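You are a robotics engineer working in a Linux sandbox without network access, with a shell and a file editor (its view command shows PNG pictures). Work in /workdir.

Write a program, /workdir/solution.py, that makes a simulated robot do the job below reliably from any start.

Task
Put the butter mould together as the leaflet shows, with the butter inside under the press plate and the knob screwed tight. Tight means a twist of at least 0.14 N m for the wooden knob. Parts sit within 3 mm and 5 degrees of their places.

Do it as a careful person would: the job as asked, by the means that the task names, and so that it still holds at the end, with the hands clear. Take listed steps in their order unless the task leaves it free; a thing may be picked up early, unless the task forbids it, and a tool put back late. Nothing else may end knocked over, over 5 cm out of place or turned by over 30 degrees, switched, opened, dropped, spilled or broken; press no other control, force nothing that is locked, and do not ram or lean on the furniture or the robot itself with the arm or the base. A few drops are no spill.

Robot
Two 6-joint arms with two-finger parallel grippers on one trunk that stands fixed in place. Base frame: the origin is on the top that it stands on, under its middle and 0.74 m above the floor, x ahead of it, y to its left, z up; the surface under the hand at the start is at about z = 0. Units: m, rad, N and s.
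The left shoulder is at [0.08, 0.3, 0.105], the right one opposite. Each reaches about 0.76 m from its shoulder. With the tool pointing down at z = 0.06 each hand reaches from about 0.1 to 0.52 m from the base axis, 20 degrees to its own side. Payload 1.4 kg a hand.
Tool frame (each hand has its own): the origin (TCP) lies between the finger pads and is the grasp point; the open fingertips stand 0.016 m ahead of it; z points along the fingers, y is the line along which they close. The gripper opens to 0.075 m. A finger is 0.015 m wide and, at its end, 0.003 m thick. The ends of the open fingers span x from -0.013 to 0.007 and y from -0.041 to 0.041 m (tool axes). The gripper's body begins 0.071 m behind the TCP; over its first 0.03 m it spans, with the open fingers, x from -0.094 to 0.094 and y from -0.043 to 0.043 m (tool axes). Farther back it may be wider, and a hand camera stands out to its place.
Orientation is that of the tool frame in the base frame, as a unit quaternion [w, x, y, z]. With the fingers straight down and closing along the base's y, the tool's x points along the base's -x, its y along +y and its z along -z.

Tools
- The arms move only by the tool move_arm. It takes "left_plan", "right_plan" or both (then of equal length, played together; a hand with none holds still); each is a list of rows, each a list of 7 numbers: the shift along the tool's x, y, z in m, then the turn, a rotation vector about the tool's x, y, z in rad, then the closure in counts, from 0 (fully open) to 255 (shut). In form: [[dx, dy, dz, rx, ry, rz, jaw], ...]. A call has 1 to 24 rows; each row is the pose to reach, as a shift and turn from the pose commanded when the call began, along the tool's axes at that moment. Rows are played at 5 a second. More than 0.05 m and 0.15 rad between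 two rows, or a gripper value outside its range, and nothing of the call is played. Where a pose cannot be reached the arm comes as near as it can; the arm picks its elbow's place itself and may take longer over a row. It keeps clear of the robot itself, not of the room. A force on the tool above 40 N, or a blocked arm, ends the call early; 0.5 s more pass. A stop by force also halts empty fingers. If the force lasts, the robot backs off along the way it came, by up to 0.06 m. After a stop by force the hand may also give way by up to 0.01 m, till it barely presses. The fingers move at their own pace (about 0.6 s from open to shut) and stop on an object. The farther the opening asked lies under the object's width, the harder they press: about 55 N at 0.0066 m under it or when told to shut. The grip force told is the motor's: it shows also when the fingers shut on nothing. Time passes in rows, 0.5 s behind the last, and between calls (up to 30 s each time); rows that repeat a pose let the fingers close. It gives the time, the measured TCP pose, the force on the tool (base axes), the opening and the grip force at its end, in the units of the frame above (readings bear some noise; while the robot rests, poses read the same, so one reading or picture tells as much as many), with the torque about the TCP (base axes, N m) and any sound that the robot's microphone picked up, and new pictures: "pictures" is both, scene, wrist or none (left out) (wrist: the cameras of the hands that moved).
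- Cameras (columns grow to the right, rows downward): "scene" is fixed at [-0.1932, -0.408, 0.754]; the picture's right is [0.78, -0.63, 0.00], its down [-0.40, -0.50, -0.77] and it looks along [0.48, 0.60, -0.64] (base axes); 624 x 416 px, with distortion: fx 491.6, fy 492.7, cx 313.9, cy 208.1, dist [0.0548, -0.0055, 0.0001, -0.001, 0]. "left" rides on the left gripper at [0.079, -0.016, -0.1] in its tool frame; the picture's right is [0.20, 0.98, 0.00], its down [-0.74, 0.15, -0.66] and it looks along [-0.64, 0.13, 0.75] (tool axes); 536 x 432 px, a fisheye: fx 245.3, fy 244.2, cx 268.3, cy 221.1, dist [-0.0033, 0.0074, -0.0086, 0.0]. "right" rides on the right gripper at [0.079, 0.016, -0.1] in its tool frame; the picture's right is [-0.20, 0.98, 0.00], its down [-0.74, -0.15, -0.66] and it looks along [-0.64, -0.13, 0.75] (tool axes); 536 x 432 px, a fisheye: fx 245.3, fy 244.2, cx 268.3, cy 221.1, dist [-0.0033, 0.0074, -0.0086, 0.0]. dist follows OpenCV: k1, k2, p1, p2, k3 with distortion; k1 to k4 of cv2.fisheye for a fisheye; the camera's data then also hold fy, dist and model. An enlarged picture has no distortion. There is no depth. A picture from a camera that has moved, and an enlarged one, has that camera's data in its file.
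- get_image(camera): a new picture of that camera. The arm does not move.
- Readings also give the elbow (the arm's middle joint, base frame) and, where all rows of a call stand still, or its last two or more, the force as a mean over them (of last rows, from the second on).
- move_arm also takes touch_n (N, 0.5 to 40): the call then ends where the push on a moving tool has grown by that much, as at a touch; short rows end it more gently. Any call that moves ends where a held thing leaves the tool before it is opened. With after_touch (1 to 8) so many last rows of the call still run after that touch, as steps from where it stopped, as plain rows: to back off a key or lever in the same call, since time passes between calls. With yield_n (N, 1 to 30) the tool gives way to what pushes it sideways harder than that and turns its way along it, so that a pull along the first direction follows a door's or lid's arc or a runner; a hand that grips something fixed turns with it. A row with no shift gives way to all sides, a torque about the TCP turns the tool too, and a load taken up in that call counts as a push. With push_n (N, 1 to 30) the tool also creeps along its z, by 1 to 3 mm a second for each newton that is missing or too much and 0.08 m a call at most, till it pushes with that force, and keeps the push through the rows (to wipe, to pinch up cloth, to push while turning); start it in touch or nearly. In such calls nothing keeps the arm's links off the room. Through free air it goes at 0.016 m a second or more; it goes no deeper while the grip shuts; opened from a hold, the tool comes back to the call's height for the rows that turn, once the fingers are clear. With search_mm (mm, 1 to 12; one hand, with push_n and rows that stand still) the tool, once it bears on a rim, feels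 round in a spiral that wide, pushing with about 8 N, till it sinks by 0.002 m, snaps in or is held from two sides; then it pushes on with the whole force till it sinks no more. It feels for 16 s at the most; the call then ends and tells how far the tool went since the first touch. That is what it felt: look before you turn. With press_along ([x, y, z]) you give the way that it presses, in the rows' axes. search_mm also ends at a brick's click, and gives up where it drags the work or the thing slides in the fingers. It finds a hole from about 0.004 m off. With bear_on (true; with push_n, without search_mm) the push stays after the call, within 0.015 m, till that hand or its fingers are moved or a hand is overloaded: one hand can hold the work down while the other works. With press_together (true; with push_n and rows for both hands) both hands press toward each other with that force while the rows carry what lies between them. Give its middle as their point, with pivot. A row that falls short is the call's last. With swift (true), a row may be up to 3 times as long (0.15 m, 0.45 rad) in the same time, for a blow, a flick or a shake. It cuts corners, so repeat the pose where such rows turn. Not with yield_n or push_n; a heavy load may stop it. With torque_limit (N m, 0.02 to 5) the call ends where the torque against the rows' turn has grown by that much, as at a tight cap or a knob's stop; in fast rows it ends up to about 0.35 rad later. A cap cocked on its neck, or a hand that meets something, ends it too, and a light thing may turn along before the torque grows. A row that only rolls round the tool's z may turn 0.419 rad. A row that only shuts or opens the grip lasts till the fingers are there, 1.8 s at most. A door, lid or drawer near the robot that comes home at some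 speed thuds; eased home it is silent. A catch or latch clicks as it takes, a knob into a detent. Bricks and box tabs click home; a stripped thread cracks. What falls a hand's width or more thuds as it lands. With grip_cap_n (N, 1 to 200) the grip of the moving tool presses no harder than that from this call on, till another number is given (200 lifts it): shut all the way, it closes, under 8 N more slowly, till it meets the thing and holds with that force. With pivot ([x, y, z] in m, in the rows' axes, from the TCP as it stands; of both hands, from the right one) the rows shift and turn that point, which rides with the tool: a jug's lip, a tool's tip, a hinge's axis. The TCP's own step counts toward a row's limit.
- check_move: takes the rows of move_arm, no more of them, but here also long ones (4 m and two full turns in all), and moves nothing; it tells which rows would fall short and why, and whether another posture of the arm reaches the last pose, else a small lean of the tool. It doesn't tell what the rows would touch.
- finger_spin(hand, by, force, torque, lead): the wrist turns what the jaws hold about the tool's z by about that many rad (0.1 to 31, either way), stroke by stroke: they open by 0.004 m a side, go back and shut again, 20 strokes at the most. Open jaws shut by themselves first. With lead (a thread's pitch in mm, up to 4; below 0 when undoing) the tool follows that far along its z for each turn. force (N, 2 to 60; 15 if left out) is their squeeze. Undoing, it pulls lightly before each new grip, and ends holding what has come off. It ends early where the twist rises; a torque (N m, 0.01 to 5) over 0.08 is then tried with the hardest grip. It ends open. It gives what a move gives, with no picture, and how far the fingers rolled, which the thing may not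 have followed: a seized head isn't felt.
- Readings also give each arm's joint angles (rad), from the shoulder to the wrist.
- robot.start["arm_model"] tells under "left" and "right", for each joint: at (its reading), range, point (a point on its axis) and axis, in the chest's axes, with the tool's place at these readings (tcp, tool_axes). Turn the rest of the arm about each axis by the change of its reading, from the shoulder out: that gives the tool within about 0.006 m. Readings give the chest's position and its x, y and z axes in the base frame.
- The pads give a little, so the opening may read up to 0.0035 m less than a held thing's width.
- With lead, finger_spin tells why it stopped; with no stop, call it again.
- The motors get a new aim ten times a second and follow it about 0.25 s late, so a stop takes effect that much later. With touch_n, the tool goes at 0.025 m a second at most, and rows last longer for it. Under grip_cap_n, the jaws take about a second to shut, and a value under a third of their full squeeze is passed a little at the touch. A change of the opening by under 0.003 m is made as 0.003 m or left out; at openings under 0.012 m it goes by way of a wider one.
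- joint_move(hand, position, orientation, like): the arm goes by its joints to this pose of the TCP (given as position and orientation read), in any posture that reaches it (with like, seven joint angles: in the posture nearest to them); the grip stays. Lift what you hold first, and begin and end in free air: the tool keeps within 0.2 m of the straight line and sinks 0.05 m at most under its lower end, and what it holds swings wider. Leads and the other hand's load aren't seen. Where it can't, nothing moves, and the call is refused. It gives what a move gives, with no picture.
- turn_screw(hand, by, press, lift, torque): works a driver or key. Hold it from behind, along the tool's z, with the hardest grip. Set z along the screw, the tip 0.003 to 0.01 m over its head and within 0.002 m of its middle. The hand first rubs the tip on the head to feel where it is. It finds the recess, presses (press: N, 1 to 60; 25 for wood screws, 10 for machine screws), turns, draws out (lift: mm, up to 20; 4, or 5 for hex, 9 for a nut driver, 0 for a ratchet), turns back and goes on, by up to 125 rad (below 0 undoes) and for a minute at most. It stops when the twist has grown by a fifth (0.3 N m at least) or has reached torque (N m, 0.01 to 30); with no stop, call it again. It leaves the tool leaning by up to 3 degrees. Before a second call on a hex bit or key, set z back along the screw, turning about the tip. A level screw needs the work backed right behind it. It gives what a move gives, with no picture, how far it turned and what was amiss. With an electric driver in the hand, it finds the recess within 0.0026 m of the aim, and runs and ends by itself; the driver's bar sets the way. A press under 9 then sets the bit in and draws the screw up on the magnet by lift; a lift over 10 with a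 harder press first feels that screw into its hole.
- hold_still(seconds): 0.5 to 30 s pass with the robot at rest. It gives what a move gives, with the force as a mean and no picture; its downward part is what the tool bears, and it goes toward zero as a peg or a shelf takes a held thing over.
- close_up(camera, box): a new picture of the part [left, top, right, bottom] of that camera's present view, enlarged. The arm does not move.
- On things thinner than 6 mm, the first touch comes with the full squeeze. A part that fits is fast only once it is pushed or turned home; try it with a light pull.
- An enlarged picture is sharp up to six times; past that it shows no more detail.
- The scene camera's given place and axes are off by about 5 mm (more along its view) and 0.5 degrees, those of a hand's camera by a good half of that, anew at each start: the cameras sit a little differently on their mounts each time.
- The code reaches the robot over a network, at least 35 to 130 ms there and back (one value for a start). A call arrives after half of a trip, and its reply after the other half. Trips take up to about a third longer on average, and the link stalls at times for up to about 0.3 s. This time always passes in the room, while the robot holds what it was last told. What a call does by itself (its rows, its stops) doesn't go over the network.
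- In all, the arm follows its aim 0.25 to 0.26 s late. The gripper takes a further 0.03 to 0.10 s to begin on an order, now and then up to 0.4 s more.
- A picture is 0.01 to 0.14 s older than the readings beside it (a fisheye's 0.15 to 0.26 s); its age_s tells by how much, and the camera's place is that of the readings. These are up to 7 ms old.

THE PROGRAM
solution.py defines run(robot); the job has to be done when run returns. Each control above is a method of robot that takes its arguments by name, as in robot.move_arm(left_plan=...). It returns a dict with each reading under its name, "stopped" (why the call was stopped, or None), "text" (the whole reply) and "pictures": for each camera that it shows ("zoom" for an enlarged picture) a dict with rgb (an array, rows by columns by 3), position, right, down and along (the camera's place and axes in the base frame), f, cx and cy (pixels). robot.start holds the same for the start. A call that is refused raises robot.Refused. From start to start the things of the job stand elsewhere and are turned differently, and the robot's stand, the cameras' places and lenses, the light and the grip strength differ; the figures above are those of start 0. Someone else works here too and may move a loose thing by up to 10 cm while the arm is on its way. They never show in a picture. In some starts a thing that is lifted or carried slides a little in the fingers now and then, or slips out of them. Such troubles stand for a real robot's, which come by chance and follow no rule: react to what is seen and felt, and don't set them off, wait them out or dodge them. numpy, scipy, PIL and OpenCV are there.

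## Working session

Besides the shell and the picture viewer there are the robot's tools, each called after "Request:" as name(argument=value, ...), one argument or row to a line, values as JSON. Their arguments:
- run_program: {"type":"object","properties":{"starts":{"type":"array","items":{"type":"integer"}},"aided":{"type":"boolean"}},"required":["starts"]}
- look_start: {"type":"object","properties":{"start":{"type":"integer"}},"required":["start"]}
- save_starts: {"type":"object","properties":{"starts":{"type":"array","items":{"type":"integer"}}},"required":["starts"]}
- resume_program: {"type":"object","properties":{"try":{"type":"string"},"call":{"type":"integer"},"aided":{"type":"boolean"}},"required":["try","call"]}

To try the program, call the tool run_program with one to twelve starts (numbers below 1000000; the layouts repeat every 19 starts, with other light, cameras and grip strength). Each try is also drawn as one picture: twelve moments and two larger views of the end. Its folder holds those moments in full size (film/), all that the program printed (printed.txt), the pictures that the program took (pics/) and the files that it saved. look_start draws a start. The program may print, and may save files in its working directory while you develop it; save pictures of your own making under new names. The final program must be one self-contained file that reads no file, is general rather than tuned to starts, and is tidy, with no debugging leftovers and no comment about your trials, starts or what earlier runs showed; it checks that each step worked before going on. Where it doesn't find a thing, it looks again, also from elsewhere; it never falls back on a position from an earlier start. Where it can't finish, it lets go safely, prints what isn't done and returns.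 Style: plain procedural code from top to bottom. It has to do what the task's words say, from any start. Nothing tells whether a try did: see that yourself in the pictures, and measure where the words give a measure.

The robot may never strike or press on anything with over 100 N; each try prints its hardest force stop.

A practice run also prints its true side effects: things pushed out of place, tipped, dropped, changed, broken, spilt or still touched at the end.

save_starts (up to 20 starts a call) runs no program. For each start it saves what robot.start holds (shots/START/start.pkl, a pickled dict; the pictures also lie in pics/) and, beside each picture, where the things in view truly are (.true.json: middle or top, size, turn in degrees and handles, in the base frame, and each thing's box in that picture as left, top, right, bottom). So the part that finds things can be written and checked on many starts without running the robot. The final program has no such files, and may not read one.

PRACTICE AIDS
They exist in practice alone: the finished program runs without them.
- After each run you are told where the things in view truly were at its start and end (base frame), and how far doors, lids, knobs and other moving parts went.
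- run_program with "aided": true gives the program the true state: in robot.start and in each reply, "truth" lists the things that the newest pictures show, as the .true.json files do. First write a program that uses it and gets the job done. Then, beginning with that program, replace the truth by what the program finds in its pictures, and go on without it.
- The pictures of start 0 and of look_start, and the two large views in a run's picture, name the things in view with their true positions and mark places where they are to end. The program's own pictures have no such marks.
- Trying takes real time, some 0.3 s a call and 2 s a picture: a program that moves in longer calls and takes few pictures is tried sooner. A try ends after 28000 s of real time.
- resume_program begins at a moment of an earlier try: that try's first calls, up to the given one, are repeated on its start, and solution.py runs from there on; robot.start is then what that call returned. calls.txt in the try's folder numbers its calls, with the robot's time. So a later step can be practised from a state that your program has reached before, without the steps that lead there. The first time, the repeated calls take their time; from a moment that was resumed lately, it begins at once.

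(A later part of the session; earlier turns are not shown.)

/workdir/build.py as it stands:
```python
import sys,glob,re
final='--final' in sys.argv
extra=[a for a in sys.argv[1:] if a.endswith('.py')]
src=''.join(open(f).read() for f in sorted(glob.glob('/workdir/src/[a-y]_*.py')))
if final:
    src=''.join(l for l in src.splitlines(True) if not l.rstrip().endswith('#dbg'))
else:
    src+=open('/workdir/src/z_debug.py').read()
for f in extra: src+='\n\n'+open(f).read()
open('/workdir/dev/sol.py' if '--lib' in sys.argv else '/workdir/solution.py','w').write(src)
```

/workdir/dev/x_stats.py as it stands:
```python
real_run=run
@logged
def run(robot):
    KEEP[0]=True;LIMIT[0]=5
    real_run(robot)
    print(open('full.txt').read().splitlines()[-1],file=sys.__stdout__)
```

```bash
cd /workdir && cat src/d_plan.py
```

```text
# ---------------------------------------------------------------- the parts and their places

# Where the parts belong, in the base's frame and in the leaflet's order.
PLACES = {
    'side': [flat(0, -0.035, 0.012, 0), flat(0, 0.035, 0.012, np.pi)],
    'end': [flat(x, 0, 0.022, np.pi / 2) for x in (-0.066, 0.066)],
    'clamp': [flat(x, 0, 0.052, np.pi / 2) for x in (-0.0854, 0.0854)],
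    'butter': [shift(z=0.022)],
    'plate': [shift(z=0.072)],
    'knob': [shift(z=0.092)],
}

# How a part is held to be put in (mm): the width between the fingers, the height of their
# tips over its foot, and how far they rise to be well clear of it.
GRIPS = {'side': (14, 42, 40), 'end': (12, 35, 37), 'clamp': (14, 27, 25), 'butter': (50, 31, 32),
         'plate': (54, 8, 37), 'knob': (32, 10, 40)}

# The blocks by which a part that has fallen over can be taken.
BLOCKS = {
    'side': [(-75, 75, -7, 7, 0, 70)],
    'end': [(-32.5, 32.5, -6, 6, 0, 60)],
    'clamp': [(-42, 42, -7, 7, 25, 40), (-55, -43, -7, 7, 0, 40), (43, 55, -7, 7, 0, 40)],
    'butter': [(-57, 57, -25, 25, 0, 50)],
    'plate': [(-59, 59, -27, 27, 0, 20)],
    'knob': [(-16, 16, -16, 16, 14, 38), (-13, 13, -13, 13, 0, 10)],
}

# A tight part goes in tilted, with the lower edge that the camera sees first.  It sways while it
# sinks, till that edge finds the gap, slides up to the gap's end and is then laid level.  Each line:
# the rows to get there, that edge's offset along the part and its height over its place (mm), the
# tilt (degrees), how far this edge and the far one sway across, and how far the part sways along (mm).
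ENTRIES = {
    'side': ((0, -4, 15, 4, 0, 0, 0), (24, -4, 5, 4, 2.5, 2.5, 0), (6, -3, -1, 4, 2.5, 2.5, 0), (6, 5, -1, 4, 1, 1, 0),
             (18, 5, -3, 0, 1, 2.5, 0), (6, 2, -6, -1, 1, 2, 0), (3, 0, -5, 0, 0, 0, 0)),
    'end': ((0, -2, 65, 8, 0, 0, 0), (24, -2, 56, 8, 2, 2, 0), (6, 2.5, 55, 8, 1, 1, 0), (24, 2.5, 54, 0, 1, 2.5, 0),
            (6, 1.5, 47, 0, 1, 2.5, 0)),
    'clamp': ((0, 4, 36, 7, 0, 0, 0), (5, 4, 16, 7, 0, 0, 0), (5, -2, 16, 7, 0, 0, 0), (6, -2, 15, 0, 0, 0, 0),
              (3, 0, 9, 0, 0, 0, 0), (18, 0, 3, 0, 2, 2, 0), (12, 0, 1, 0, 3.5, 3.5, 0), (6, 0, -4, 0, 2, 3.5, 0),
              (3, 0, -4, 0, 0, 0, 0)),
    'butter': ((0, 0, 66, 0, 0, 0, 0), (12, 0, 52, 0, 1, 1, 0)),
    'plate': ((0, -3, 15, 4, 0, 0, 0), (24, -3, 5, 4, 2.5, 2.5, 0), (6, 4, 4, 4, 1, 1, 0), (24, 3.5, 1, 0, 1, 3, 0),
              (3, 0, 0, 0, 0, 0, 0)),
    'knob': ((0, 0, 16, 0, 0, 0, 0), (12, 0, 9.5, 0, 1, 1, 1), (12, 0, 7, 0, 2.5, 2.5, 2.5), (3, 0, 4, 0, 0, 0, 0)),
}

# In mm over its place: a part meets its guides at the first height, and has found its way in once it lies lower
# than the second.  It is then lowered to the third and let go, and has to be seen lower than the fourth.
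HEIGHTS = {'side': (10, 4, -5, 3.5), 'end': (60, 55.5, -5, 3.5), 'clamp': (27, 3.2, -4, 3.2), 'butter': (60, 58, 34, 10),
           'plate': (10, 6, 0, 5.5), 'knob': (12, 10.2, 4, 15)}


def turns_of(world, kind):
    """The poses, in the base's frame, in which a part fills one of the places that are left."""
    angles = np.arange(0, 2 * np.pi, {'side': 2, 'knob': 0.125}.get(kind, 1) * np.pi)
    return (np.array(world.places[kind])[:, None] @ turn(2, angles)).reshape(-1, 4, 4)


def righted(thing, T):
    """Of the poses in which a thing looks the same as at T, the most upright one."""
    if thing.kind == 'knob':
        return T @ turn(2, np.arctan2(T[2, 1], T[2, 0]))
    corners = thing.shape['corners']
    same = [S for S in about(thing.shape['middle'], QUARTER_TURNS)
            if np.linalg.norm(moved(S, corners)[:, None] - corners, axis=-1).min(1).max() < MM]
    return max(T @ same, key=lambda T: T[2, 2])


def levelled(thing, T, floor):
    """The pose T set flat on a floor of this height."""
    tilt = np.cross(T[:3, :3] @ T[2, :3].round(), (0, 0, 1))
    T = about(moved(T, thing.shape['middle']), from_step(np.r_[0, 0, 0, tilt])) @ T
    return shift(z=floor - moved(T, thing.shape['corners'])[:, 2].min()) @ T


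def look_alikes(thing, T):
    """The pose T, and others in which the thing has nearly the same outline."""
    turns = {'side': [turn(axis, np.pi) for axis in range(3)], 'end': [turn(1, np.pi / 2)], 'knob': [turn(0, np.pi)]}
    return [T] + [T @ about(thing.shape['middle'], S) for S in turns.get(thing.kind, [])]


def entry(part, hand):
    """The part's poses, row by row, on its way into its place (which is the origin)."""
    keys = np.array(ENTRIES[part.kind], float)
    rows = np.arange(keys[:, 0].sum() + 1)
    along, height, tilt = (np.interp(rows, np.cumsum(keys[:, 0]), values) for values in keys.T[1:4])
    sways = np.repeat(keys[:, 4:], np.maximum(keys[:, 0], 1).astype(int), 0).T * MM
    first, far, lengthwise = sways * np.sin((rows + [[0], [0], [1.5]]) * np.pi / 3)
    near = np.sign(hand[0, 0] + 1e-9)
    edge = near * part.shape['corners'][:, 0].max()
    return (flat(edge + near * along * MM + lengthwise, first, height * MM, (first - far) / (2 * edge))
            @ turn(1, near * tilt * DEG) @ shift(-edge))


def leaning(part, angles):
    """Turns of a part that tip it sideways in the mouth of its guides."""
    return about((0, 0, HEIGHTS[part.kind][0] * MM), turn(0, np.asarray(angles)))


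def within_reach(world, arm, place, poses):
    """Poses of the held part against its place, each leaning by as little as the arm's reach allows."""
    angles = np.linspace(-0.2, 0.2, 81)
    leant = leaning(arm.holds, angles)[:, None] @ poses
    room = slack(arm, world.mould.pose @ place @ leant @ inv(arm.grip))
    return leant[np.argmin(abs(angles)[:, None] + 100 * np.maximum(0, 0.025 - room), 0), range(leant.shape[1])]


# ---------------------------------------------------------------- ways through free air

CARRY = 0.105  # hand and load travel this high, over everything on the table
FOOT = joined_boxes([(-45, 45, -45, 45, 0, 150)], 'black')
WRIST = [box_corners((-94, -8, -36, 36, -230, -71)), box_corners((-10, 96, -30, 30, -140, -88))]


def skin(pieces, spacing):
    """Points all over the surfaces of some convex pieces."""
    shares = np.array([(a, b, 24 - a - b) for a in range(25) for b in range(25 - a)]) / 24
    points = np.vstack([(shares @ piece[ConvexHull(piece).simplices]).reshape(-1, 3) for piece in pieces])
    return np.vstack([points[np.unique((points / spacing).round(), axis=0, return_index=True)[1]], *pieces])


FINGER = skin(hand_shape(0)['pieces'][:1], 0.006)
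PALM = skin(hand_shape(0)['pieces'][2:] + WRIST, 0.016)


def hand_points(opening):
    finger = FINGER + (0, opening / 2, 0)
    return np.vstack([finger, finger * (1, -1, 1), PALM])


def whole_hand(opening):
    return with_planes({'pieces': hand_shape(opening)['pieces'] + WRIST})


def standing(world, *but):
    """Shapes and poses of the things whose places are known."""
    return [(t.shape, t.pose) for t in world.things if not t.lost and not any(t is b for b in but)]


def obstacles(world, *but):
    """Shapes and poses of what stands on the table, the robot's own feet included."""
    return standing(world, *but) + [(FOOT, shift(x, y)) for x, y in [(0, 0), *(arm.points[0, :2] for arm in world.arms)]]


def clearance(poses, points, things, table=0.0):
    """The least gap, up to 0.03, that points riding at these poses leave to the things and the table."""
    points = moved(np.array(poses), points).reshape(-1, 3)
    gap = points[:, 2].min() - table
    for shape, T in things:
        corners = moved(T, shape['corners'])
        near = points[((points > corners.min(0) - 0.03) & (points < corners.max(0) + 0.03)).all(1)]
        if len(near):
            gap = min(gap, gap_to(shape, moved(inv(T), near)).min())
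    return min(gap, 0.03)


def straight(A, B, count):
    """Poses from A on to B's position."""
    return flat(*(np.linspace(0, 1, count) * (B - A)[:3, 3:]), 0) @ A


def lifted(arm, T, rise, points=None):
    """The pose T raised, or raised till the points are that high; the tool leans and draws back where it must."""
    out = T[:3, 3] - arm.points[0]
    heading = turn(2, np.arctan2(out[1], out[0]))
    lean, back = (a.ravel() for a in np.meshgrid(np.arange(-0.6, 0.8, 0.04), np.arange(0, 0.16, 0.01)))
    poses = about(T[:3, 3], heading @ turn(1, -lean) @ heading.T) @ T
    if points is not None:
        rise = np.maximum(0, rise - (poses[:, 2, :3] @ points.T + poses[:, 2, 3:]).min(1))
        back = back - max(0, 0.2 - np.hypot(*out[:2]))
    poses[:, :3, 3] -= back[:, None] * heading[:3, 0]
    poses[:, 2, 3] += rise
    room = slack(arm, poses)
    return poses[np.argmin(abs(lean) + 6 * back + 100 * np.maximum(0, 0.04 - room))]


def between(arm, A, B, step):
    """Poses after A up to B, with the joints turning evenly by at most step."""
    a, b = backward(arm, A), backward(arm, B)
    if np.isnan(b - a).any():
        raise Trouble('the way is out of reach')
    return forward(arm, np.linspace(a, b, int(np.abs(b - a).max() / step) + 2)[1:])


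def route(arm, A, B, points, height=CARRY):
    """Poses from A to B by way of the carrying height."""
    first, last = (lifted(arm, T, height, points) for T in (A, B))
    stops = [A, first, *(lifted(arm, T, height, points) for T in between(arm, first, last, 0.5)[:-1]), last, B]
    return np.vstack([between(arm, a, b, 0.07) for a, b in zip(stops, stops[1:])])


def station(arm, bearing, radius, height, roll=0.0, lean=0.0):
    """A hand pose round the arm's foot; a positive bearing is toward the arm's own side."""
    return (flat(*arm.points[0, :2], 0, arm.side * bearing) @ shift(radius, 0, height)
            @ turn(1, -lean) @ turn(2, arm.side * roll) @ DOWN)


REST = (0.9, 0.2, 0.155)


# ---------------------------------------------------------------- choosing arm and grasp
# A grasp holds the hand's pose in the part's frame, its pose before it goes in, and the width that it closes on.
# Its skew turns it against a part that leans awkwardly; the closing fingers then straighten that part.

TIP = 0.016


def pitched(tips, width, clear, pitches):
    """Grasps with the fingertips at a pose whose z points away from the part."""
    poses = tips @ flat(0, 0, 0.007 * abs(np.sin(pitches)), 0) @ turn(1, pitches) @ DOWN @ shift(z=-TIP)
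    return [SimpleNamespace(pose=T, hover=shift(*clear * tips[:3, 2]) @ T, width=width, skew=np.eye(4)) for T in poses]


def usual_grasps(part):
    """The ways to hold a part for putting it in."""
    width, height, clear = np.array(GRIPS[part.kind]) * MM
    return [grasp for spin in np.arange(0, 2 * np.pi, np.pi / 8 if part.kind == 'knob' else np.pi)
            for grasp in pitched(flat(0, 0, height, spin), width, clear, np.arange(-0.7, 0.71, 0.1))]


def all_grasps(part):
    """The ways to hold a part from any of its sides."""
    grasps = []
    for block, R in itertools.product(BLOCKS[part.kind], QUARTER_TURNS):
        spans = np.reshape(block, (3, 2)) * MM
        length, width, height = abs(np.ptp(spans, axis=1) @ R[:3, :3])
        depth = min(0.022, height - 0.0025)
        for along in {0, min(0, 0.015 - length / 2) * 0.8, max(0, length / 2 - 0.015) * 0.8} if width < OPEN else ():
            tips = shift(*spans.mean(1)) @ R @ shift(along, 0, height / 2 - depth)
            grasps += pitched(tips, width, depth + 0.02, np.arange(-0.9, 0.91, 0.15))
    return [grasp for grasp in grasps if gap_to(part.shape, moved(grasp.pose, hand_points(grasp.width))).min() > -MM]


def effort(world, parts, grasps, most_lean=1.0):
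    """How awkward it is for each arm, with each grasp, at each of a part's poses; infinite where it can't."""
    parts = np.reshape(parts, (-1, 4, 4))
    poses, hovers = (np.array(each)[:, None] for each in zip(*((g.pose, g.hover) for g in grasps)))
    lean = np.arccos(np.clip(-poses[:, 0, :3, 2] @ parts[:, 2, :3].T, -1, 1))
    costs = np.full((2, *lean.shape), np.inf)
    g, k = np.nonzero(lean < most_lean)
    for arm, cost in zip(world.arms, costs):
        hands = parts[k] @ poses[g, 0]
        room = np.minimum(slack(arm, hands), slack(arm, parts[k] @ hovers[g, 0]))
        awkward = lean[g, k] + 0.03 / np.maximum(room, 0.03) + (60 * crowding(arm, hands)) ** 2
        cost[g, k] = np.where(room > 0.03, awkward, np.inf)
    return costs


def cheapest(costs, fine):
    """The index of the least finite cost that passes a test, or None."""
    for index in zip(*np.unravel_index(np.argsort(costs, axis=None)[:400], costs.shape)):
        if np.isfinite(costs[index]) and fine(*index):
            return index
    return None


def sweep(T, grasp):
    """The hand's poses on its way to a part at T."""
    return T @ straight(grasp.hover, grasp.pose, 5)


def picks(world, part, grasps, skews):
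    """Those grasps that can take the part where it lies, each with its skew and opening, and their costs for each arm."""
    grasps = [SimpleNamespace(**vars(g) | {'skew': g.pose @ turn(0, angle) @ inv(g.pose)}) for g in grasps for angle in skews]
    costs = effort(world, part.pose, [SimpleNamespace(pose=g.skew @ g.pose, hover=g.skew @ g.hover) for g in grasps])[..., 0]
    things = obstacles(world, part) + [(part.shape, part.pose)]
    for g in np.nonzero(np.isfinite(costs).any(0))[0]:
        grasp = grasps[g]
        for room in (0.02, 0.008):
            grasp.opening = min(OPEN, grasp.width + room)
            gap = clearance(sweep(part.pose @ grasp.skew, grasp), hand_points(grasp.opening), things, -0.003)
            if gap > 0.001:
                break
        costs[:, g] += 0.001 / gap + 0.008 / room + RANDOM.uniform(0, 0.3 * world.troubles) if gap > 0.001 else np.inf
    usable = np.isfinite(costs).any(0)
    return list(itertools.compress(grasps, usable)), costs[:, usable]


def puts(world, part, grasps):
    """What it costs each arm to put the part in with each grasp at each of its places; it leans only if it must."""
    places = world.mould.pose @ turns_of(world, part.kind)
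    ways = [entry(part, grasp.pose)[[-1, 0]] @ grasp.pose for grasp in grasps + usual_grasps(part)[:30]]
    for lean in (0, 0.07, 0.14):
        costs = np.minimum(*(effort(world, places, [SimpleNamespace(pose=low @ last, hover=high @ shift(z=0.005) @ first)
                                                    for last, first in ways])
                             for low, high in leaning(part, np.outer((lean, -lean), (0.6, 1)))))
        if np.isfinite(costs).any():
            return 2 * costs[:, :len(grasps)]
    raise Trouble(f'neither hand reaches the place of the {part.kind}')


def free_spots(world, part, lying=np.eye(4)):
    """Poses on the bare table for a part that lies in a certain way, and what it costs to go on from each."""
    hull = ConvexHull(world.extent).equations
    x, y, yaw = RANDOM.uniform((0.14, -0.45, 0), (0.48, 0.55, 2 * np.pi), (4000, 3)).T
    spots = flat(x, y, 0, yaw)[(np.c_[x, y] @ hull[:, :2].T + hull[:, 2]).max(1) < 0] @ lying
    taken = np.ones((400, 800), np.uint8)
    for shape, T in obstacles(world, part):
        cv2.fillConvexPoly(taken, cv2.convexHull((moved(T, shape['corners'])[:, 1::-1] * 500 + (400, 0)).astype(np.int32)), 0)
    gaps = cv2.distanceTransform(taken, cv2.DIST_L2, 3) / 500
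    cells = (moved(spots, part.shape['point'][::8])[..., :2] * 500 + (0, 400)).astype(int)
    gap = gaps[cells[..., 0], cells[..., 1]].min(1)
    roomy = np.nonzero(gap > 0.012)[0][:500]
    spots, grasps = spots[roomy], usual_grasps(part)[:45]
    onward = (effort(world, spots, grasps) + puts(world, part, grasps).min(2, keepdims=True)).min((0, 1))
    return spots, np.minimum(onward, 10 + 10 * abs(spots[:, 1, 3])) + 0.02 / gap[roomy]


def has_room(world, part, T, grasp, opening):
    """Whether the hand can leave a part at T."""
    return clearance(sweep(T, grasp), hand_points(min(OPEN, opening)), obstacles(world, part), -0.002) > 0


def plan_meeting(world, part, grasps, to_pick):
    """The arm and grasp to take a fallen part with, the other hand's grasp, and the pose in the air where they meet."""
    seconds = [grasp for grasp in all_grasps(part) if grasp.pose[2, 2] < -0.72 and (grasp.hover - grasp.pose)[2, 3] > 0.01]
    meetings = np.tile(np.eye(4), (1500, 1, 1))
    meetings[:, :3, :3] = Rotation.random(1500, RANDOM).as_matrix()
    meetings[:, :3, 3] = RANDOM.uniform((0.24, -0.04, 0.18), (0.38, 0.04, 0.25), (1500, 3))
    meetings = meetings @ shift(*-part.shape['middle'])
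    giving, taking = (effort(world, meetings, each, 1.35) ** 2 for each in (grasps, seconds))
    where, costs = np.zeros((2, len(grasps), len(seconds)), int), np.zeros((2, len(grasps), len(seconds)))
    for a, g in np.ndindex(2, len(grasps)):
        both = giving[a, g] + taking[1 - a]
        where[a, g], costs[a, g] = both.argmin(1), both.min(1) + 2 * to_pick[a, g]

    def apart(a, g, s):
        T = meetings[where[a, g, s]]
        seconds[s].opening = min(OPEN, seconds[s].width + 0.02)
        pairs = [(world.arms[a], grasps[g], seconds[s]), (world.arms[1 - a], seconds[s], grasps[g])]
        if any(clearance(sweep(T, own), hand_points(own.opening), [(whole_hand(other.opening), T @ other.pose)]) < 0.008
               for _, own, other in pairs):
            return False
        return all(clearance(route(arm, T @ own.hover, station(arm, *REST), PALM), hand_points(own.opening),
                             [(whole_hand(other.opening), T @ other.pose), (part.shape, T)]) > 0.008
                   for arm, own, other in pairs)

    index = cheapest(costs, apart)
    if index is None:
        return None
    a, g, s = index
    return SimpleNamespace(arm=world.arms[a], grasp=grasps[g], place=None, second=seconds[s], meeting=meetings[where[index]])


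def plan_move(world, part, skews):
    """How to bring a part straight to one of its places, or else upright to a spot from where that can be done."""
    places = turns_of(world, part.kind)
    grasps, to_pick = picks(world, part, usual_grasps(part), skews)
    if grasps:
        goals = world.mould.pose @ shift(z=max(HEIGHTS[part.kind][2], 0) * MM + 0.004) @ places
        index = cheapest(to_pick[..., None] + puts(world, part, grasps),
                         lambda _, g, k: has_room(world, part, goals[k], grasps[g], grasps[g].width + 0.004))
        if index:
            return SimpleNamespace(arm=world.arms[index[0]], grasp=grasps[index[1]], place=places[index[2]], second=None)
    if not grasps or part.pose[2, 2] < 0.9:
        grasps, to_pick = picks(world, part, all_grasps(part), skews)
    if not grasps:
        return None
    spots, onward = free_spots(world, part)
    costs = to_pick[..., None] + effort(world, spots, grasps) + onward
    costs[:, [clearance([grasp.pose], hand_points(grasp.opening), []) < 0.002 for grasp in grasps]] = np.inf
    index = cheapest(costs, lambda _, g, k: has_room(world, part, spots[k], grasps[g], grasps[g].opening))
    if index:
        return SimpleNamespace(arm=world.arms[index[0]], grasp=grasps[index[1]], place=None, second=None)
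    return plan_meeting(world, part, grasps, to_pick)
```

```bash
cd /workdir && cat src/f_survey.py
```

```text
# ---------------------------------------------------------------- the first look round

AREA = (0.07, 0.66, -0.62, 0.72)
HOME = (0.0, 0.34, 0.11)
ERROR_SPREAD = np.r_[np.array([0.8, 0.5, 0.5, 3, 2.5, 2.5]) * DEG, [3 * MM] * 6, [0.35 * DEG] * 3]

# Where each hand stands to look round: bearing, radius, height, roll and lean.
STATIONS = ((0.1, 0.38, 0.16, 0.0, 0.2), (0.3, 0.35, 0.155, 1.2, 0.08), (0.8, 0.38, 0.165, 0.0, 0.2),
            (0.9, 0.21, 0.15, 0.0, 0.0), (0.0, 0.2, 0.15, 0.0, 0.0), (-0.9, 0.22, 0.15, 0.0, 0.0),
            (-0.75, 0.34, 0.15, 0.9, 0.05), (-0.1, 0.35, 0.15, -1.4, 0.06))


def make_thing(kind, T=None, on=None):
    """A thing on the table; floor is the height of what it lies flat on, None where that isn't known."""
    return SimpleNamespace(kind=kind, shape=SHAPES[kind], pose=shift(0.3) if T is None else T, lost=T is None, on=on,
                           floor=0.01 if on else 0.004 * (kind == 'butter'), checked=False)


def upright_rests(thing):
    """The poses, but for its place, in which a thing may stand at first."""
    return flat(0, 0, thing.floor, np.arange(0, 0.1 if thing.kind == 'knob' else np.pi, 7.5 * DEG))


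def look_round(world, stations, thing=None):
    """Views from some stations, given as (arm, hand pose); with an enlarged picture of a thing, if one is given."""
    views = []
    for arm, T in stations:
        rest(world, partner(world, arm))
        follow(world, arm, way_to(arm, T))
        views.append(close_view(world, arm, thing) if thing else look(world, arm))
    return views


def finger_tips(width):
    return np.array([(0.0059, side * (width / 2 + 0.0015), 0.0144) for side in (-1, 1)])


def find_finger_tips(arm, views):
    """Pixels of the open fingers' tips, dark against the brightest that the views show behind them."""
    bright = np.max([view['pictures'][0]['rgb'].max(2) for view in views], 0).astype(np.float32)
    tips = []
    for u, v in project(views[0]['pictures'][0], moved(inv(arm.mount), finger_tips(OPEN))).round().astype(int):
        patch = cv2.resize(bright[v - 22:v + 26, u - 24:u + 24], None, fx=4, fy=4, interpolation=cv2.INTER_CUBIC)
        dark = patch < (np.percentile(patch, 3) + np.median(patch[:100])) / 2
        labels = cv2.connectedComponents(dark.astype(np.uint8))[1]
        rows, columns = np.nonzero(labels == np.bincount(labels[-1][labels[-1] > 0], minlength=2).argmax())
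        tips.append((np.array([columns[rows < rows.min() + 8].mean(), rows.min()]) + 0.5) / 4 + (u - 24.5, v - 22.5))
    return np.array(tips)


def sighting(view, thing, found):
    """What a fit tells of the camera's pose against a thing, and how much that weighs."""
    seen = inv(view['camera']) @ found['pose']
    R, lever = seen[:3, :3].T, inv(seen)[:3, 3]
    carry = np.block([[R, np.cross(lever, R.T).T], [np.zeros((3, 3)), R]])
    doubt = 4 * inv(found['information'] + np.diag(spread(100, 100) ** -2)) + carry * spread(0.5, 0.15) ** 2 @ carry.T
    return SimpleNamespace(arm=view['arm'], joints=view['joints'], thing=thing, back=inv(seen),
                           weight=inv(np.linalg.cholesky(doubt)))


def adjust(arm, errors):
    """Gives an arm its errors: joint offsets, the hand's shift at the home pose, the camera's step off its mount."""
    home = backward(arm, station(arm, *HOME))
    arm.offsets, arm.mount = errors[:6], arm.given_mount @ from_step(errors[9:])
    arm.shift = errors[6:9] + (forward(arm, home) - forward(arm, home + arm.offsets))[:3, 3]


def calibrate(world, views, sightings):
    """Settles the arms' errors and the sighted things' places together."""
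    things = [t for t in world.things if any(s.thing is t for s in sightings)]
    places = np.array([t.pose for t in things]).reshape(-1, 4, 4)

    def misfits(x, tolerance):
        for thing, T in zip(things, places @ flat(x[30::3], x[31::3], 0, x[32::3])):
            thing.pose = T
        parts = [x[30:] / 0.1]
        for arm, errors in zip(world.arms, x[:30].reshape(2, 15)):
            adjust(arm, errors)
            tips = project(arm.lens, moved(inv(arm.mount), finger_tips(OPEN)))
            parts += [errors / ERROR_SPREAD, np.arcsinh(2 * (tips - arm.tips)).ravel()]
            own = [s for s in sightings if s.arm is arm]
            if own:
                cameras = hand_at(arm, np.array([s.joints for s in own])) @ arm.mount
                off = [s.back for s in own] @ inv(cameras) @ [s.thing.pose for s in own]
                steps = np.c_[off[:, :3, 3], Rotation.from_matrix(off[:, :3, :3]).as_rotvec()]
                miss = np.einsum('nij,nj->ni', [s.weight for s in own], steps)
                size = (miss ** 2).sum(1, keepdims=True) / tolerance ** 2 + 1e-9
                parts.append((miss * np.sqrt(np.log1p(size) / size)).ravel())
        return np.concatenate(parts)

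    x = np.zeros(30 + 3 * len(things))
    for tolerance in (30, 10, 3):
        x = least_squares(misfits, x, args=(tolerance,), x_scale=0.01, max_nfev=15).x
    misfits(x, tolerance)
    for view in views:
        posed(view)


def first_sightings(world, views, thing):
    """Finds a thing in each view on its own, as the arms are not calibrated yet, and keeps what agrees."""
    hits = []
    for view in views:
        y = view['camera'][1, 3]
        area = (AREA[0], 0.58, max(AREA[2], y - 0.36), min(AREA[3], y + 0.36))
        for score, T in find([view], thing.shape, upright_rests(thing), area, standing(world), 1, spread(4, 2.5)):
            if score > 0.3:
                found = fit(view, thing.shape, T, spread(10, 3.5))
                if found['match'] > 0.5:
                    hits.append((score * found['match'], view, found))
    if not hits:
        return []
    places = np.array([found['pose'][:2, 3] for _, _, found in hits])
    agree = np.linalg.norm(places[:, None] - places, axis=-1) < 0.05
    scores = np.array([hit[0] for hit in hits])
    best = (agree @ scores + scores).argmax()
    yaw = yaw_of(hits[best][2]['pose'])
    thing.pose, thing.lost = flat(*places[agree[best]].mean(0), thing.floor, yaw), False
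    sightings = []
    for _, view, found in itertools.compress(hits, agree[best]):
        if np.cos(yaw_of(found['pose']) - yaw) < 0:
            found = fit(view, thing.shape, found['pose'] @ turn(2, np.pi), spread(10, 3.5), widely=False)
        if found['match'] > 0.5:
            sightings.append(sighting(view, thing, found))
    return sightings


def all_sightings(world, views, thing, T):
    """Fits a thing near T in every view that shows it well."""
    fits = [(view, fit(view, thing.shape, T, spread(4, 1.2), standing(world, thing))) for view in views]
    return [sighting(view, thing, found) for view, found in fits if found['match'] > 0.5 and found['count'] > 25]


def survey(world):
    """Looks round with both hands, calibrates the arms and finds the things."""
    views = []
    for arm in world.arms:
        own = look_round(world, [(arm, station(arm, *where)) for where in STATIONS])
        rest(world, arm)
        arm.lens, arm.table, arm.tips = own[0]['pictures'][0], table_tint(own), find_finger_tips(arm, own)
        views += own
    kinds = ['base', 'sides', 'ends', 'butter', 'knob', 'plate']
    world.things = [make_thing(kind) for kind in kinds]
    calibrate(world, views, [s for thing in world.things for s in first_sightings(world, views, thing)])
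    world.things = [make_thing(kind) for kind in kinds + ['clamp', 'clamp']]
    sightings = []
    for thing in world.things:
        jitter = spread((4, 4, 0), (0, 0, 3))
        for score, T in find(views, thing.shape, upright_rests(thing), AREA, standing(world), 2, jitter):
            own = all_sightings(world, views, thing, T) if score > 0.2 and thing.lost else []
            if own:
                thing.pose, thing.lost = T, False
                sightings += own
    calibrate(world, views, sightings)
    pickle.dump([bare(v) for v in views], open('survey.pkl', 'wb')) if KEEP[0] else 0  #dbg


def take_stock(world):
    """Notes the mould, the boards in their holders, the butter's dish, and how far the free table surely reaches."""
    world.mould = world.things[0]
    world.extent = [t.pose[:2, 3] for t in world.things] + [arm.points[0, :2] for arm in world.arms]
    for thing in list(world.things):
        if thing.kind in ('sides', 'ends'):
            board = thing.kind[:-1]
            thing.kind, thing.shape = board + ' holder', SHAPES[board + ' holder']
            world.things += [make_thing(board) if thing.lost else make_thing(board, thing.pose @ slot, thing)
                             for slot in IN_HOLDER]
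        if thing.kind == 'butter' and not thing.lost:
            world.things.append(make_thing('dish', shift(z=-thing.floor) @ thing.pose))


# ---------------------------------------------------------------- keeping track of things

def lose(thing):
    thing.lost = True
    return Trouble(f'the {thing.kind} is not where it was')


def relocate(world, thing, T):
    """Gives a thing a new pose; what stands on it goes along."""
    for other in world.things:
        if other.on is thing:
            relocate(world, other, T @ inv(thing.pose) @ other.pose)
    for arm in world.arms:
        if arm.holds is thing:
            arm.grip = inv(hand_pose(arm)) @ T
    thing.pose = T


SEEN = 0.2  # a thing that is there has at least this share of its edges borne out


def fit_resting(world, view, thing, T):
    """Fits a thing that lies about at T."""
    upward = abs(T[2, :3]) > 0.7
    if thing.floor is None:
        return fit(view, thing.shape, T, spread(np.where(upward, 0.3, 3), 2), standing(world, thing))
    doubt = spread(np.where(upward, 1.5, 3), np.where(upward, 1.3, 0.5))
    return fit(view, thing.shape, levelled(thing, T, thing.floor), doubt, standing(world, thing))


def refit(world, view, thing):
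    """Corrects a thing's pose from a view; tells whether it is still there."""
    found = fit_resting(world, view, thing, thing.pose)
    if thing is not world.mould:  #dbg
        print('  refit', thing.kind, '%.2f %.2f' % (found['match'], weakest(found)), found['count'], mmdeg(inv(thing.pose) @ found['pose']))  #dbg
        keep('refit', view, thing.kind, thing.pose, thing.floor, standing(world, thing), world.robot.truth)  #dbg
        snap(view, [(thing.shape, found['pose'])], 'refit_' + thing.kind[:5])  #dbg
    else:  #dbg
        print(' mould %.2f %.2f' % (found['match'], weakest(found)), end='')  #dbg
    if found['match'] > SEEN:
        relocate(world, thing, found['pose'])
    return found['match'] > SEEN


def check_ends(world, view, thing):
    """Corrects the pose of a thing that has been pushed along itself, so that most of its edges still fit."""
    whole = dict(view, pictures=view['pictures'][:1])
    along = thing.pose[:3, 0] * (1, 1, 0)
    fits = [fit_resting(world, whole, thing, shift(*step * along) @ thing.pose) for step in (0, -0.02, 0.02, -0.04, 0.04)]
    best = np.argmax([weakest(found) + 0.1 * (k == 0) for k, found in enumerate(fits)])
    if best:
        print('NUDGED', thing.kind, ['%.2f' % weakest(f) for f in fits])  #dbg
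        relocate(world, thing, fits[best]['pose'])


def turned_otherwise(world, view, part):
    """Tells a part's pose from those that look nearly alike; true if it was mistaken."""
    poses = [T for T in look_alikes(part, part.pose) if not part.on or T[2, 2] > 0.9] or [part.pose]
    fits = [fit_resting(world, view, part, T) for T in poses]
    T = fits[np.argmax([evidence(found) + 4 * (k == 0) for k, found in enumerate(fits)])]['pose']
    print('  alike', ['%.0f' % evidence(f) for f in fits])  #dbg
    if part.kind == 'side':
        own, other = (fit(view, SHAPES['grooves'], P, spread(0.05, 0.02), standing(world, part), widely=False)['match']
                      for P in (T, T @ turn(2, np.pi)))
        print('  grooves %.2f %.2f' % (own, other))  #dbg
        T = T @ turn(2, np.pi * (other > max(own, 0.33)))
    mistaken = np.linalg.norm(to_step(inv(part.pose) @ T)[3:]) > 1
    if mistaken:
        relocate(world, part, righted(part, T))
    part.checked = True
    return mistaken


def fit_in_all(world, views, thing, T):
    """Fits a thing near T to several views together; gives the pose and how well they bear it out."""
    others = standing(world, thing)
    for doubt in (spread(5, 4), spread(2.5, 1.5)):
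        fits = [found for view in views if (found := fit(view, thing.shape, T, doubt, others))['count'] > 20]
        weights = [found['match'] ** 4 * inv(4 * inv(found['information'] + np.diag(doubt ** -2)) + np.diag(spread(1, 0.3) ** 2))
                   for found in fits]
        if not fits:
            return SimpleNamespace(pose=T, match=0.0, score=0.0, evidence=0.0)
        pull = sum(weight @ to_step(inv(T) @ found['pose']) for weight, found in zip(weights, fits))
        T = T @ from_step(np.linalg.solve(sum(weights) + 1e-3 * np.eye(6), pull))
    match = sum(found['match'] * found['count'] for found in fits) / (40 + sum(found['count'] for found in fits))
    sunk = max(0, -0.003 - clearance([T], thing.shape['point'][::3], others))
    score = (match + weakest(*fits)) / 2 - 20 * sunk
    return SimpleNamespace(pose=T, match=match, score=score, evidence=sum(map(evidence, fits)))


def any_rests(thing):
    """Poses, but for its place, in which a fallen thing may lie: flat on the table, or aslant on something."""
    count = 3000
    aslant = RANDOM.random(count) < 0.6
    poses = flat(0, 0, 0, RANDOM.uniform(0, 2 * np.pi, count)) @ turn(0, aslant * RANDOM.normal(0, 0.4, count))
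    poses = poses @ turn(2, RANDOM.uniform(0, 2 * np.pi, count)) @ RANDOM.choice(QUARTER_TURNS, count)
    poses = poses @ shift(*-thing.shape['middle'])
    floors = aslant * RANDOM.choice([0, 0, 0, 0.012, 0.024, 0.04, 0.06, 0.08], count)
    poses[:, 2, 3] += floors - moved(poses, thing.shape['corners'])[..., 2].min(1)
    return poses


def search(world, views, thing, area):
    """The pose of a thing that the views bear out best."""
    if thing is world.mould:
        rests, jitter = turn(2, np.arange(0, 2 * np.pi, 7.5 * DEG)), spread((4, 4, 0), (0, 0, 3))
    else:
        rests, jitter = any_rests(thing), spread(5, 6)
    others = standing(world, thing)
    same_colour = [(shape, T) for shape, T in others if shape['colour'][0] == thing.shape['colour'][0]]
    poses = [T for masks in (others, same_colour) for _, T in find(views, thing.shape, rests, area, masks, 12, jitter)[:5]]
    if thing.kind in PLACES and not world.mould.lost:
        poses += [world.mould.pose @ place for place in world.places[thing.kind]]
    fits = [fit_in_all(world, views, thing, T) for T in poses + [thing.pose]]
    print('  search', ['%.2f' % f.score for f in fits])  #dbg
    steps = [way * step for step in np.arange(0.02, 0.45 * np.ptp(thing.shape['corners'][:, 0]), 0.02) for way in (1, -1)]
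    fits += [fit_in_all(world, views, thing, found.pose @ shift(step))
             for found in sorted(fits, key=lambda found: -found.match)[:3] for step in steps]
    best = max(fits, key=lambda found: found.score)
    size = np.linalg.norm(thing.shape['corners'] - thing.shape['middle'], axis=1).max()
    for reach in np.linspace(0.025, 0.004, 16 if best.score > 0.45 else 40):
        step = from_step(RANDOM.normal(size=6) * np.repeat([0.003, reach / size], 3))
        tried = RANDOM.choice(look_alikes(thing, best.pose)) @ about(thing.shape['middle'], step)
        best = max(best, fit_in_all(world, views, thing, tried), key=lambda found: found.score)
    alikes = [fit_in_all(world, views, thing, T) for T in look_alikes(thing, best.pose)]
    ALL[:] = fits + alikes  #dbg
    best = max([found for found in alikes if found.score > best.score - 0.1] or [best], key=lambda found: found.evidence)
    print('SEEK', thing.kind, len(views), '%.2f (%.2f)' % (best.score, best.match), best.pose[:3, 3] * 1e3, best.pose[2, :3], true_near(world, thing, best.pose))  #dbg
    keep_seek(world, views, thing, area, best.pose)  #dbg
    return best


def stations_near(world, thing):
    """Three stations with a near and clear view of a thing's place, each with the hand rolled another way."""
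    points = moved(thing.pose, thing.shape['middle']) + box_corners((-20, 20, -20, 20, 0, 10))
    hand, stations = hand_shape(OPEN), []
    for roll in (-1.3, 0, 1.3):
        options = []
        for arm, bearing, radius in itertools.product(world.arms, np.arange(-1, 1.2, 0.1), np.arange(0.2, 0.385, 0.03)):
            T = station(arm, bearing, radius, 0.15, roll, max(0, 3 * (radius - 0.3)))
            seen = moved(inv(T @ arm.mount), points)
            clear = in_picture(arm.lens, project(arm.lens, seen), 40) & ~hidden_by(hand, moved(inv(T), points), arm.mount[:3, 3])
            if slack(arm, T) > 0.03:
                options.append(((clear / np.linalg.norm(seen, axis=1)).sum() * RANDOM.uniform(0.8, 1), arm, T))
        stations.append(max(options, key=lambda option: option[0])[1:])
    return sorted(stations, key=lambda pair: pair[0].hand)


def search_near(world, thing, radius):
    """Looks for a thing within a radius of the place that it is thought to have."""
    x, y = thing.pose[:2, 3]
    views = look_round(world, stations_near(world, thing), thing if radius < 0.1 else None)
    return search(world, views, thing, (x - radius, x + radius, y - radius, y + radius))


def seek(world, thing):
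    """Finds a lost thing: first near its last place, then all over the table; each find gets a closer look."""
    for attempt in range(3):
        if attempt:
            turned_by = (attempt - 1) * np.array([0.25, -0.03, 0, -0.4, 0])
            stations = [(arm, station(arm, *(where + turned_by))) for arm in world.arms for where in STATIONS]
            thing.pose = search(world, look_round(world, stations), thing, AREA).pose
        else:
            thing.pose = search_near(world, thing, 0.2).pose
        found = search_near(world, thing, 0.06)
        T = found.pose
        if found.score > 0.38:
            lies_flat = abs(T[2, :3]).max() > 0.995 and moved(T, thing.shape['corners'])[:, 2].min() < 0.004
            thing.floor, thing.on, thing.lost, thing.checked = 0.0 if lies_flat else None, None, False, False
            T = levelled(thing, T, 0) if lies_flat else T
            thing.pose = T if thing is world.mould else righted(thing, T)
            return
    raise Trouble(f'the {thing.kind} is nowhere to be seen')
```

```bash
cd /workdir && python3 build.py dev/x_stats.py && python3 -c "import ast;ast.parse(open('solution.py').read())" && cat dev/t_sag.py
```

```text
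import sys,glob,re
import numpy as np
nom={'side':15,'end':65,'clamp':36,'butter':66,'plate':15,'knob':16}
S={k:[] for k in nom};I={k:[] for k in nom};T={k:[] for k in nom}
for f in sorted(sum((glob.glob('/workdir/runs/%s_*/full.txt'%p) for p in sys.argv[1:]),[])):
    kind=None
    for l in open(f,errors='ignore'):
        if l.startswith('pick'): kind=l.split()[1];first=True
        m=re.search(r'off \[([^\]]*)\]',l)
        if m and first:
            v=list(map(float,m.group(1).split()));S[kind].append(v[:3]);first=False
        if l.startswith('INSPECT'): I[l.split()[1]].append(float(l.split()[4]))
        if l.startswith('TRIAL'): T[l.split()[1]].append(float(l.split()[3]))
for k in nom:
    a=np.array(S[k]);print(k,'z',np.percentile(a[:,2]-nom[k]-5,[0,10,50,90,100]).round(1),'|y|',np.percentile(abs(a[:,1]),[50,90,100]).round(1),'insp',np.percentile(I[k],[0,10,50,90,97,100]).round(1),'\n    trial',' '.join('%.1f'%x for x in sorted(T[k])[-16:]))
```

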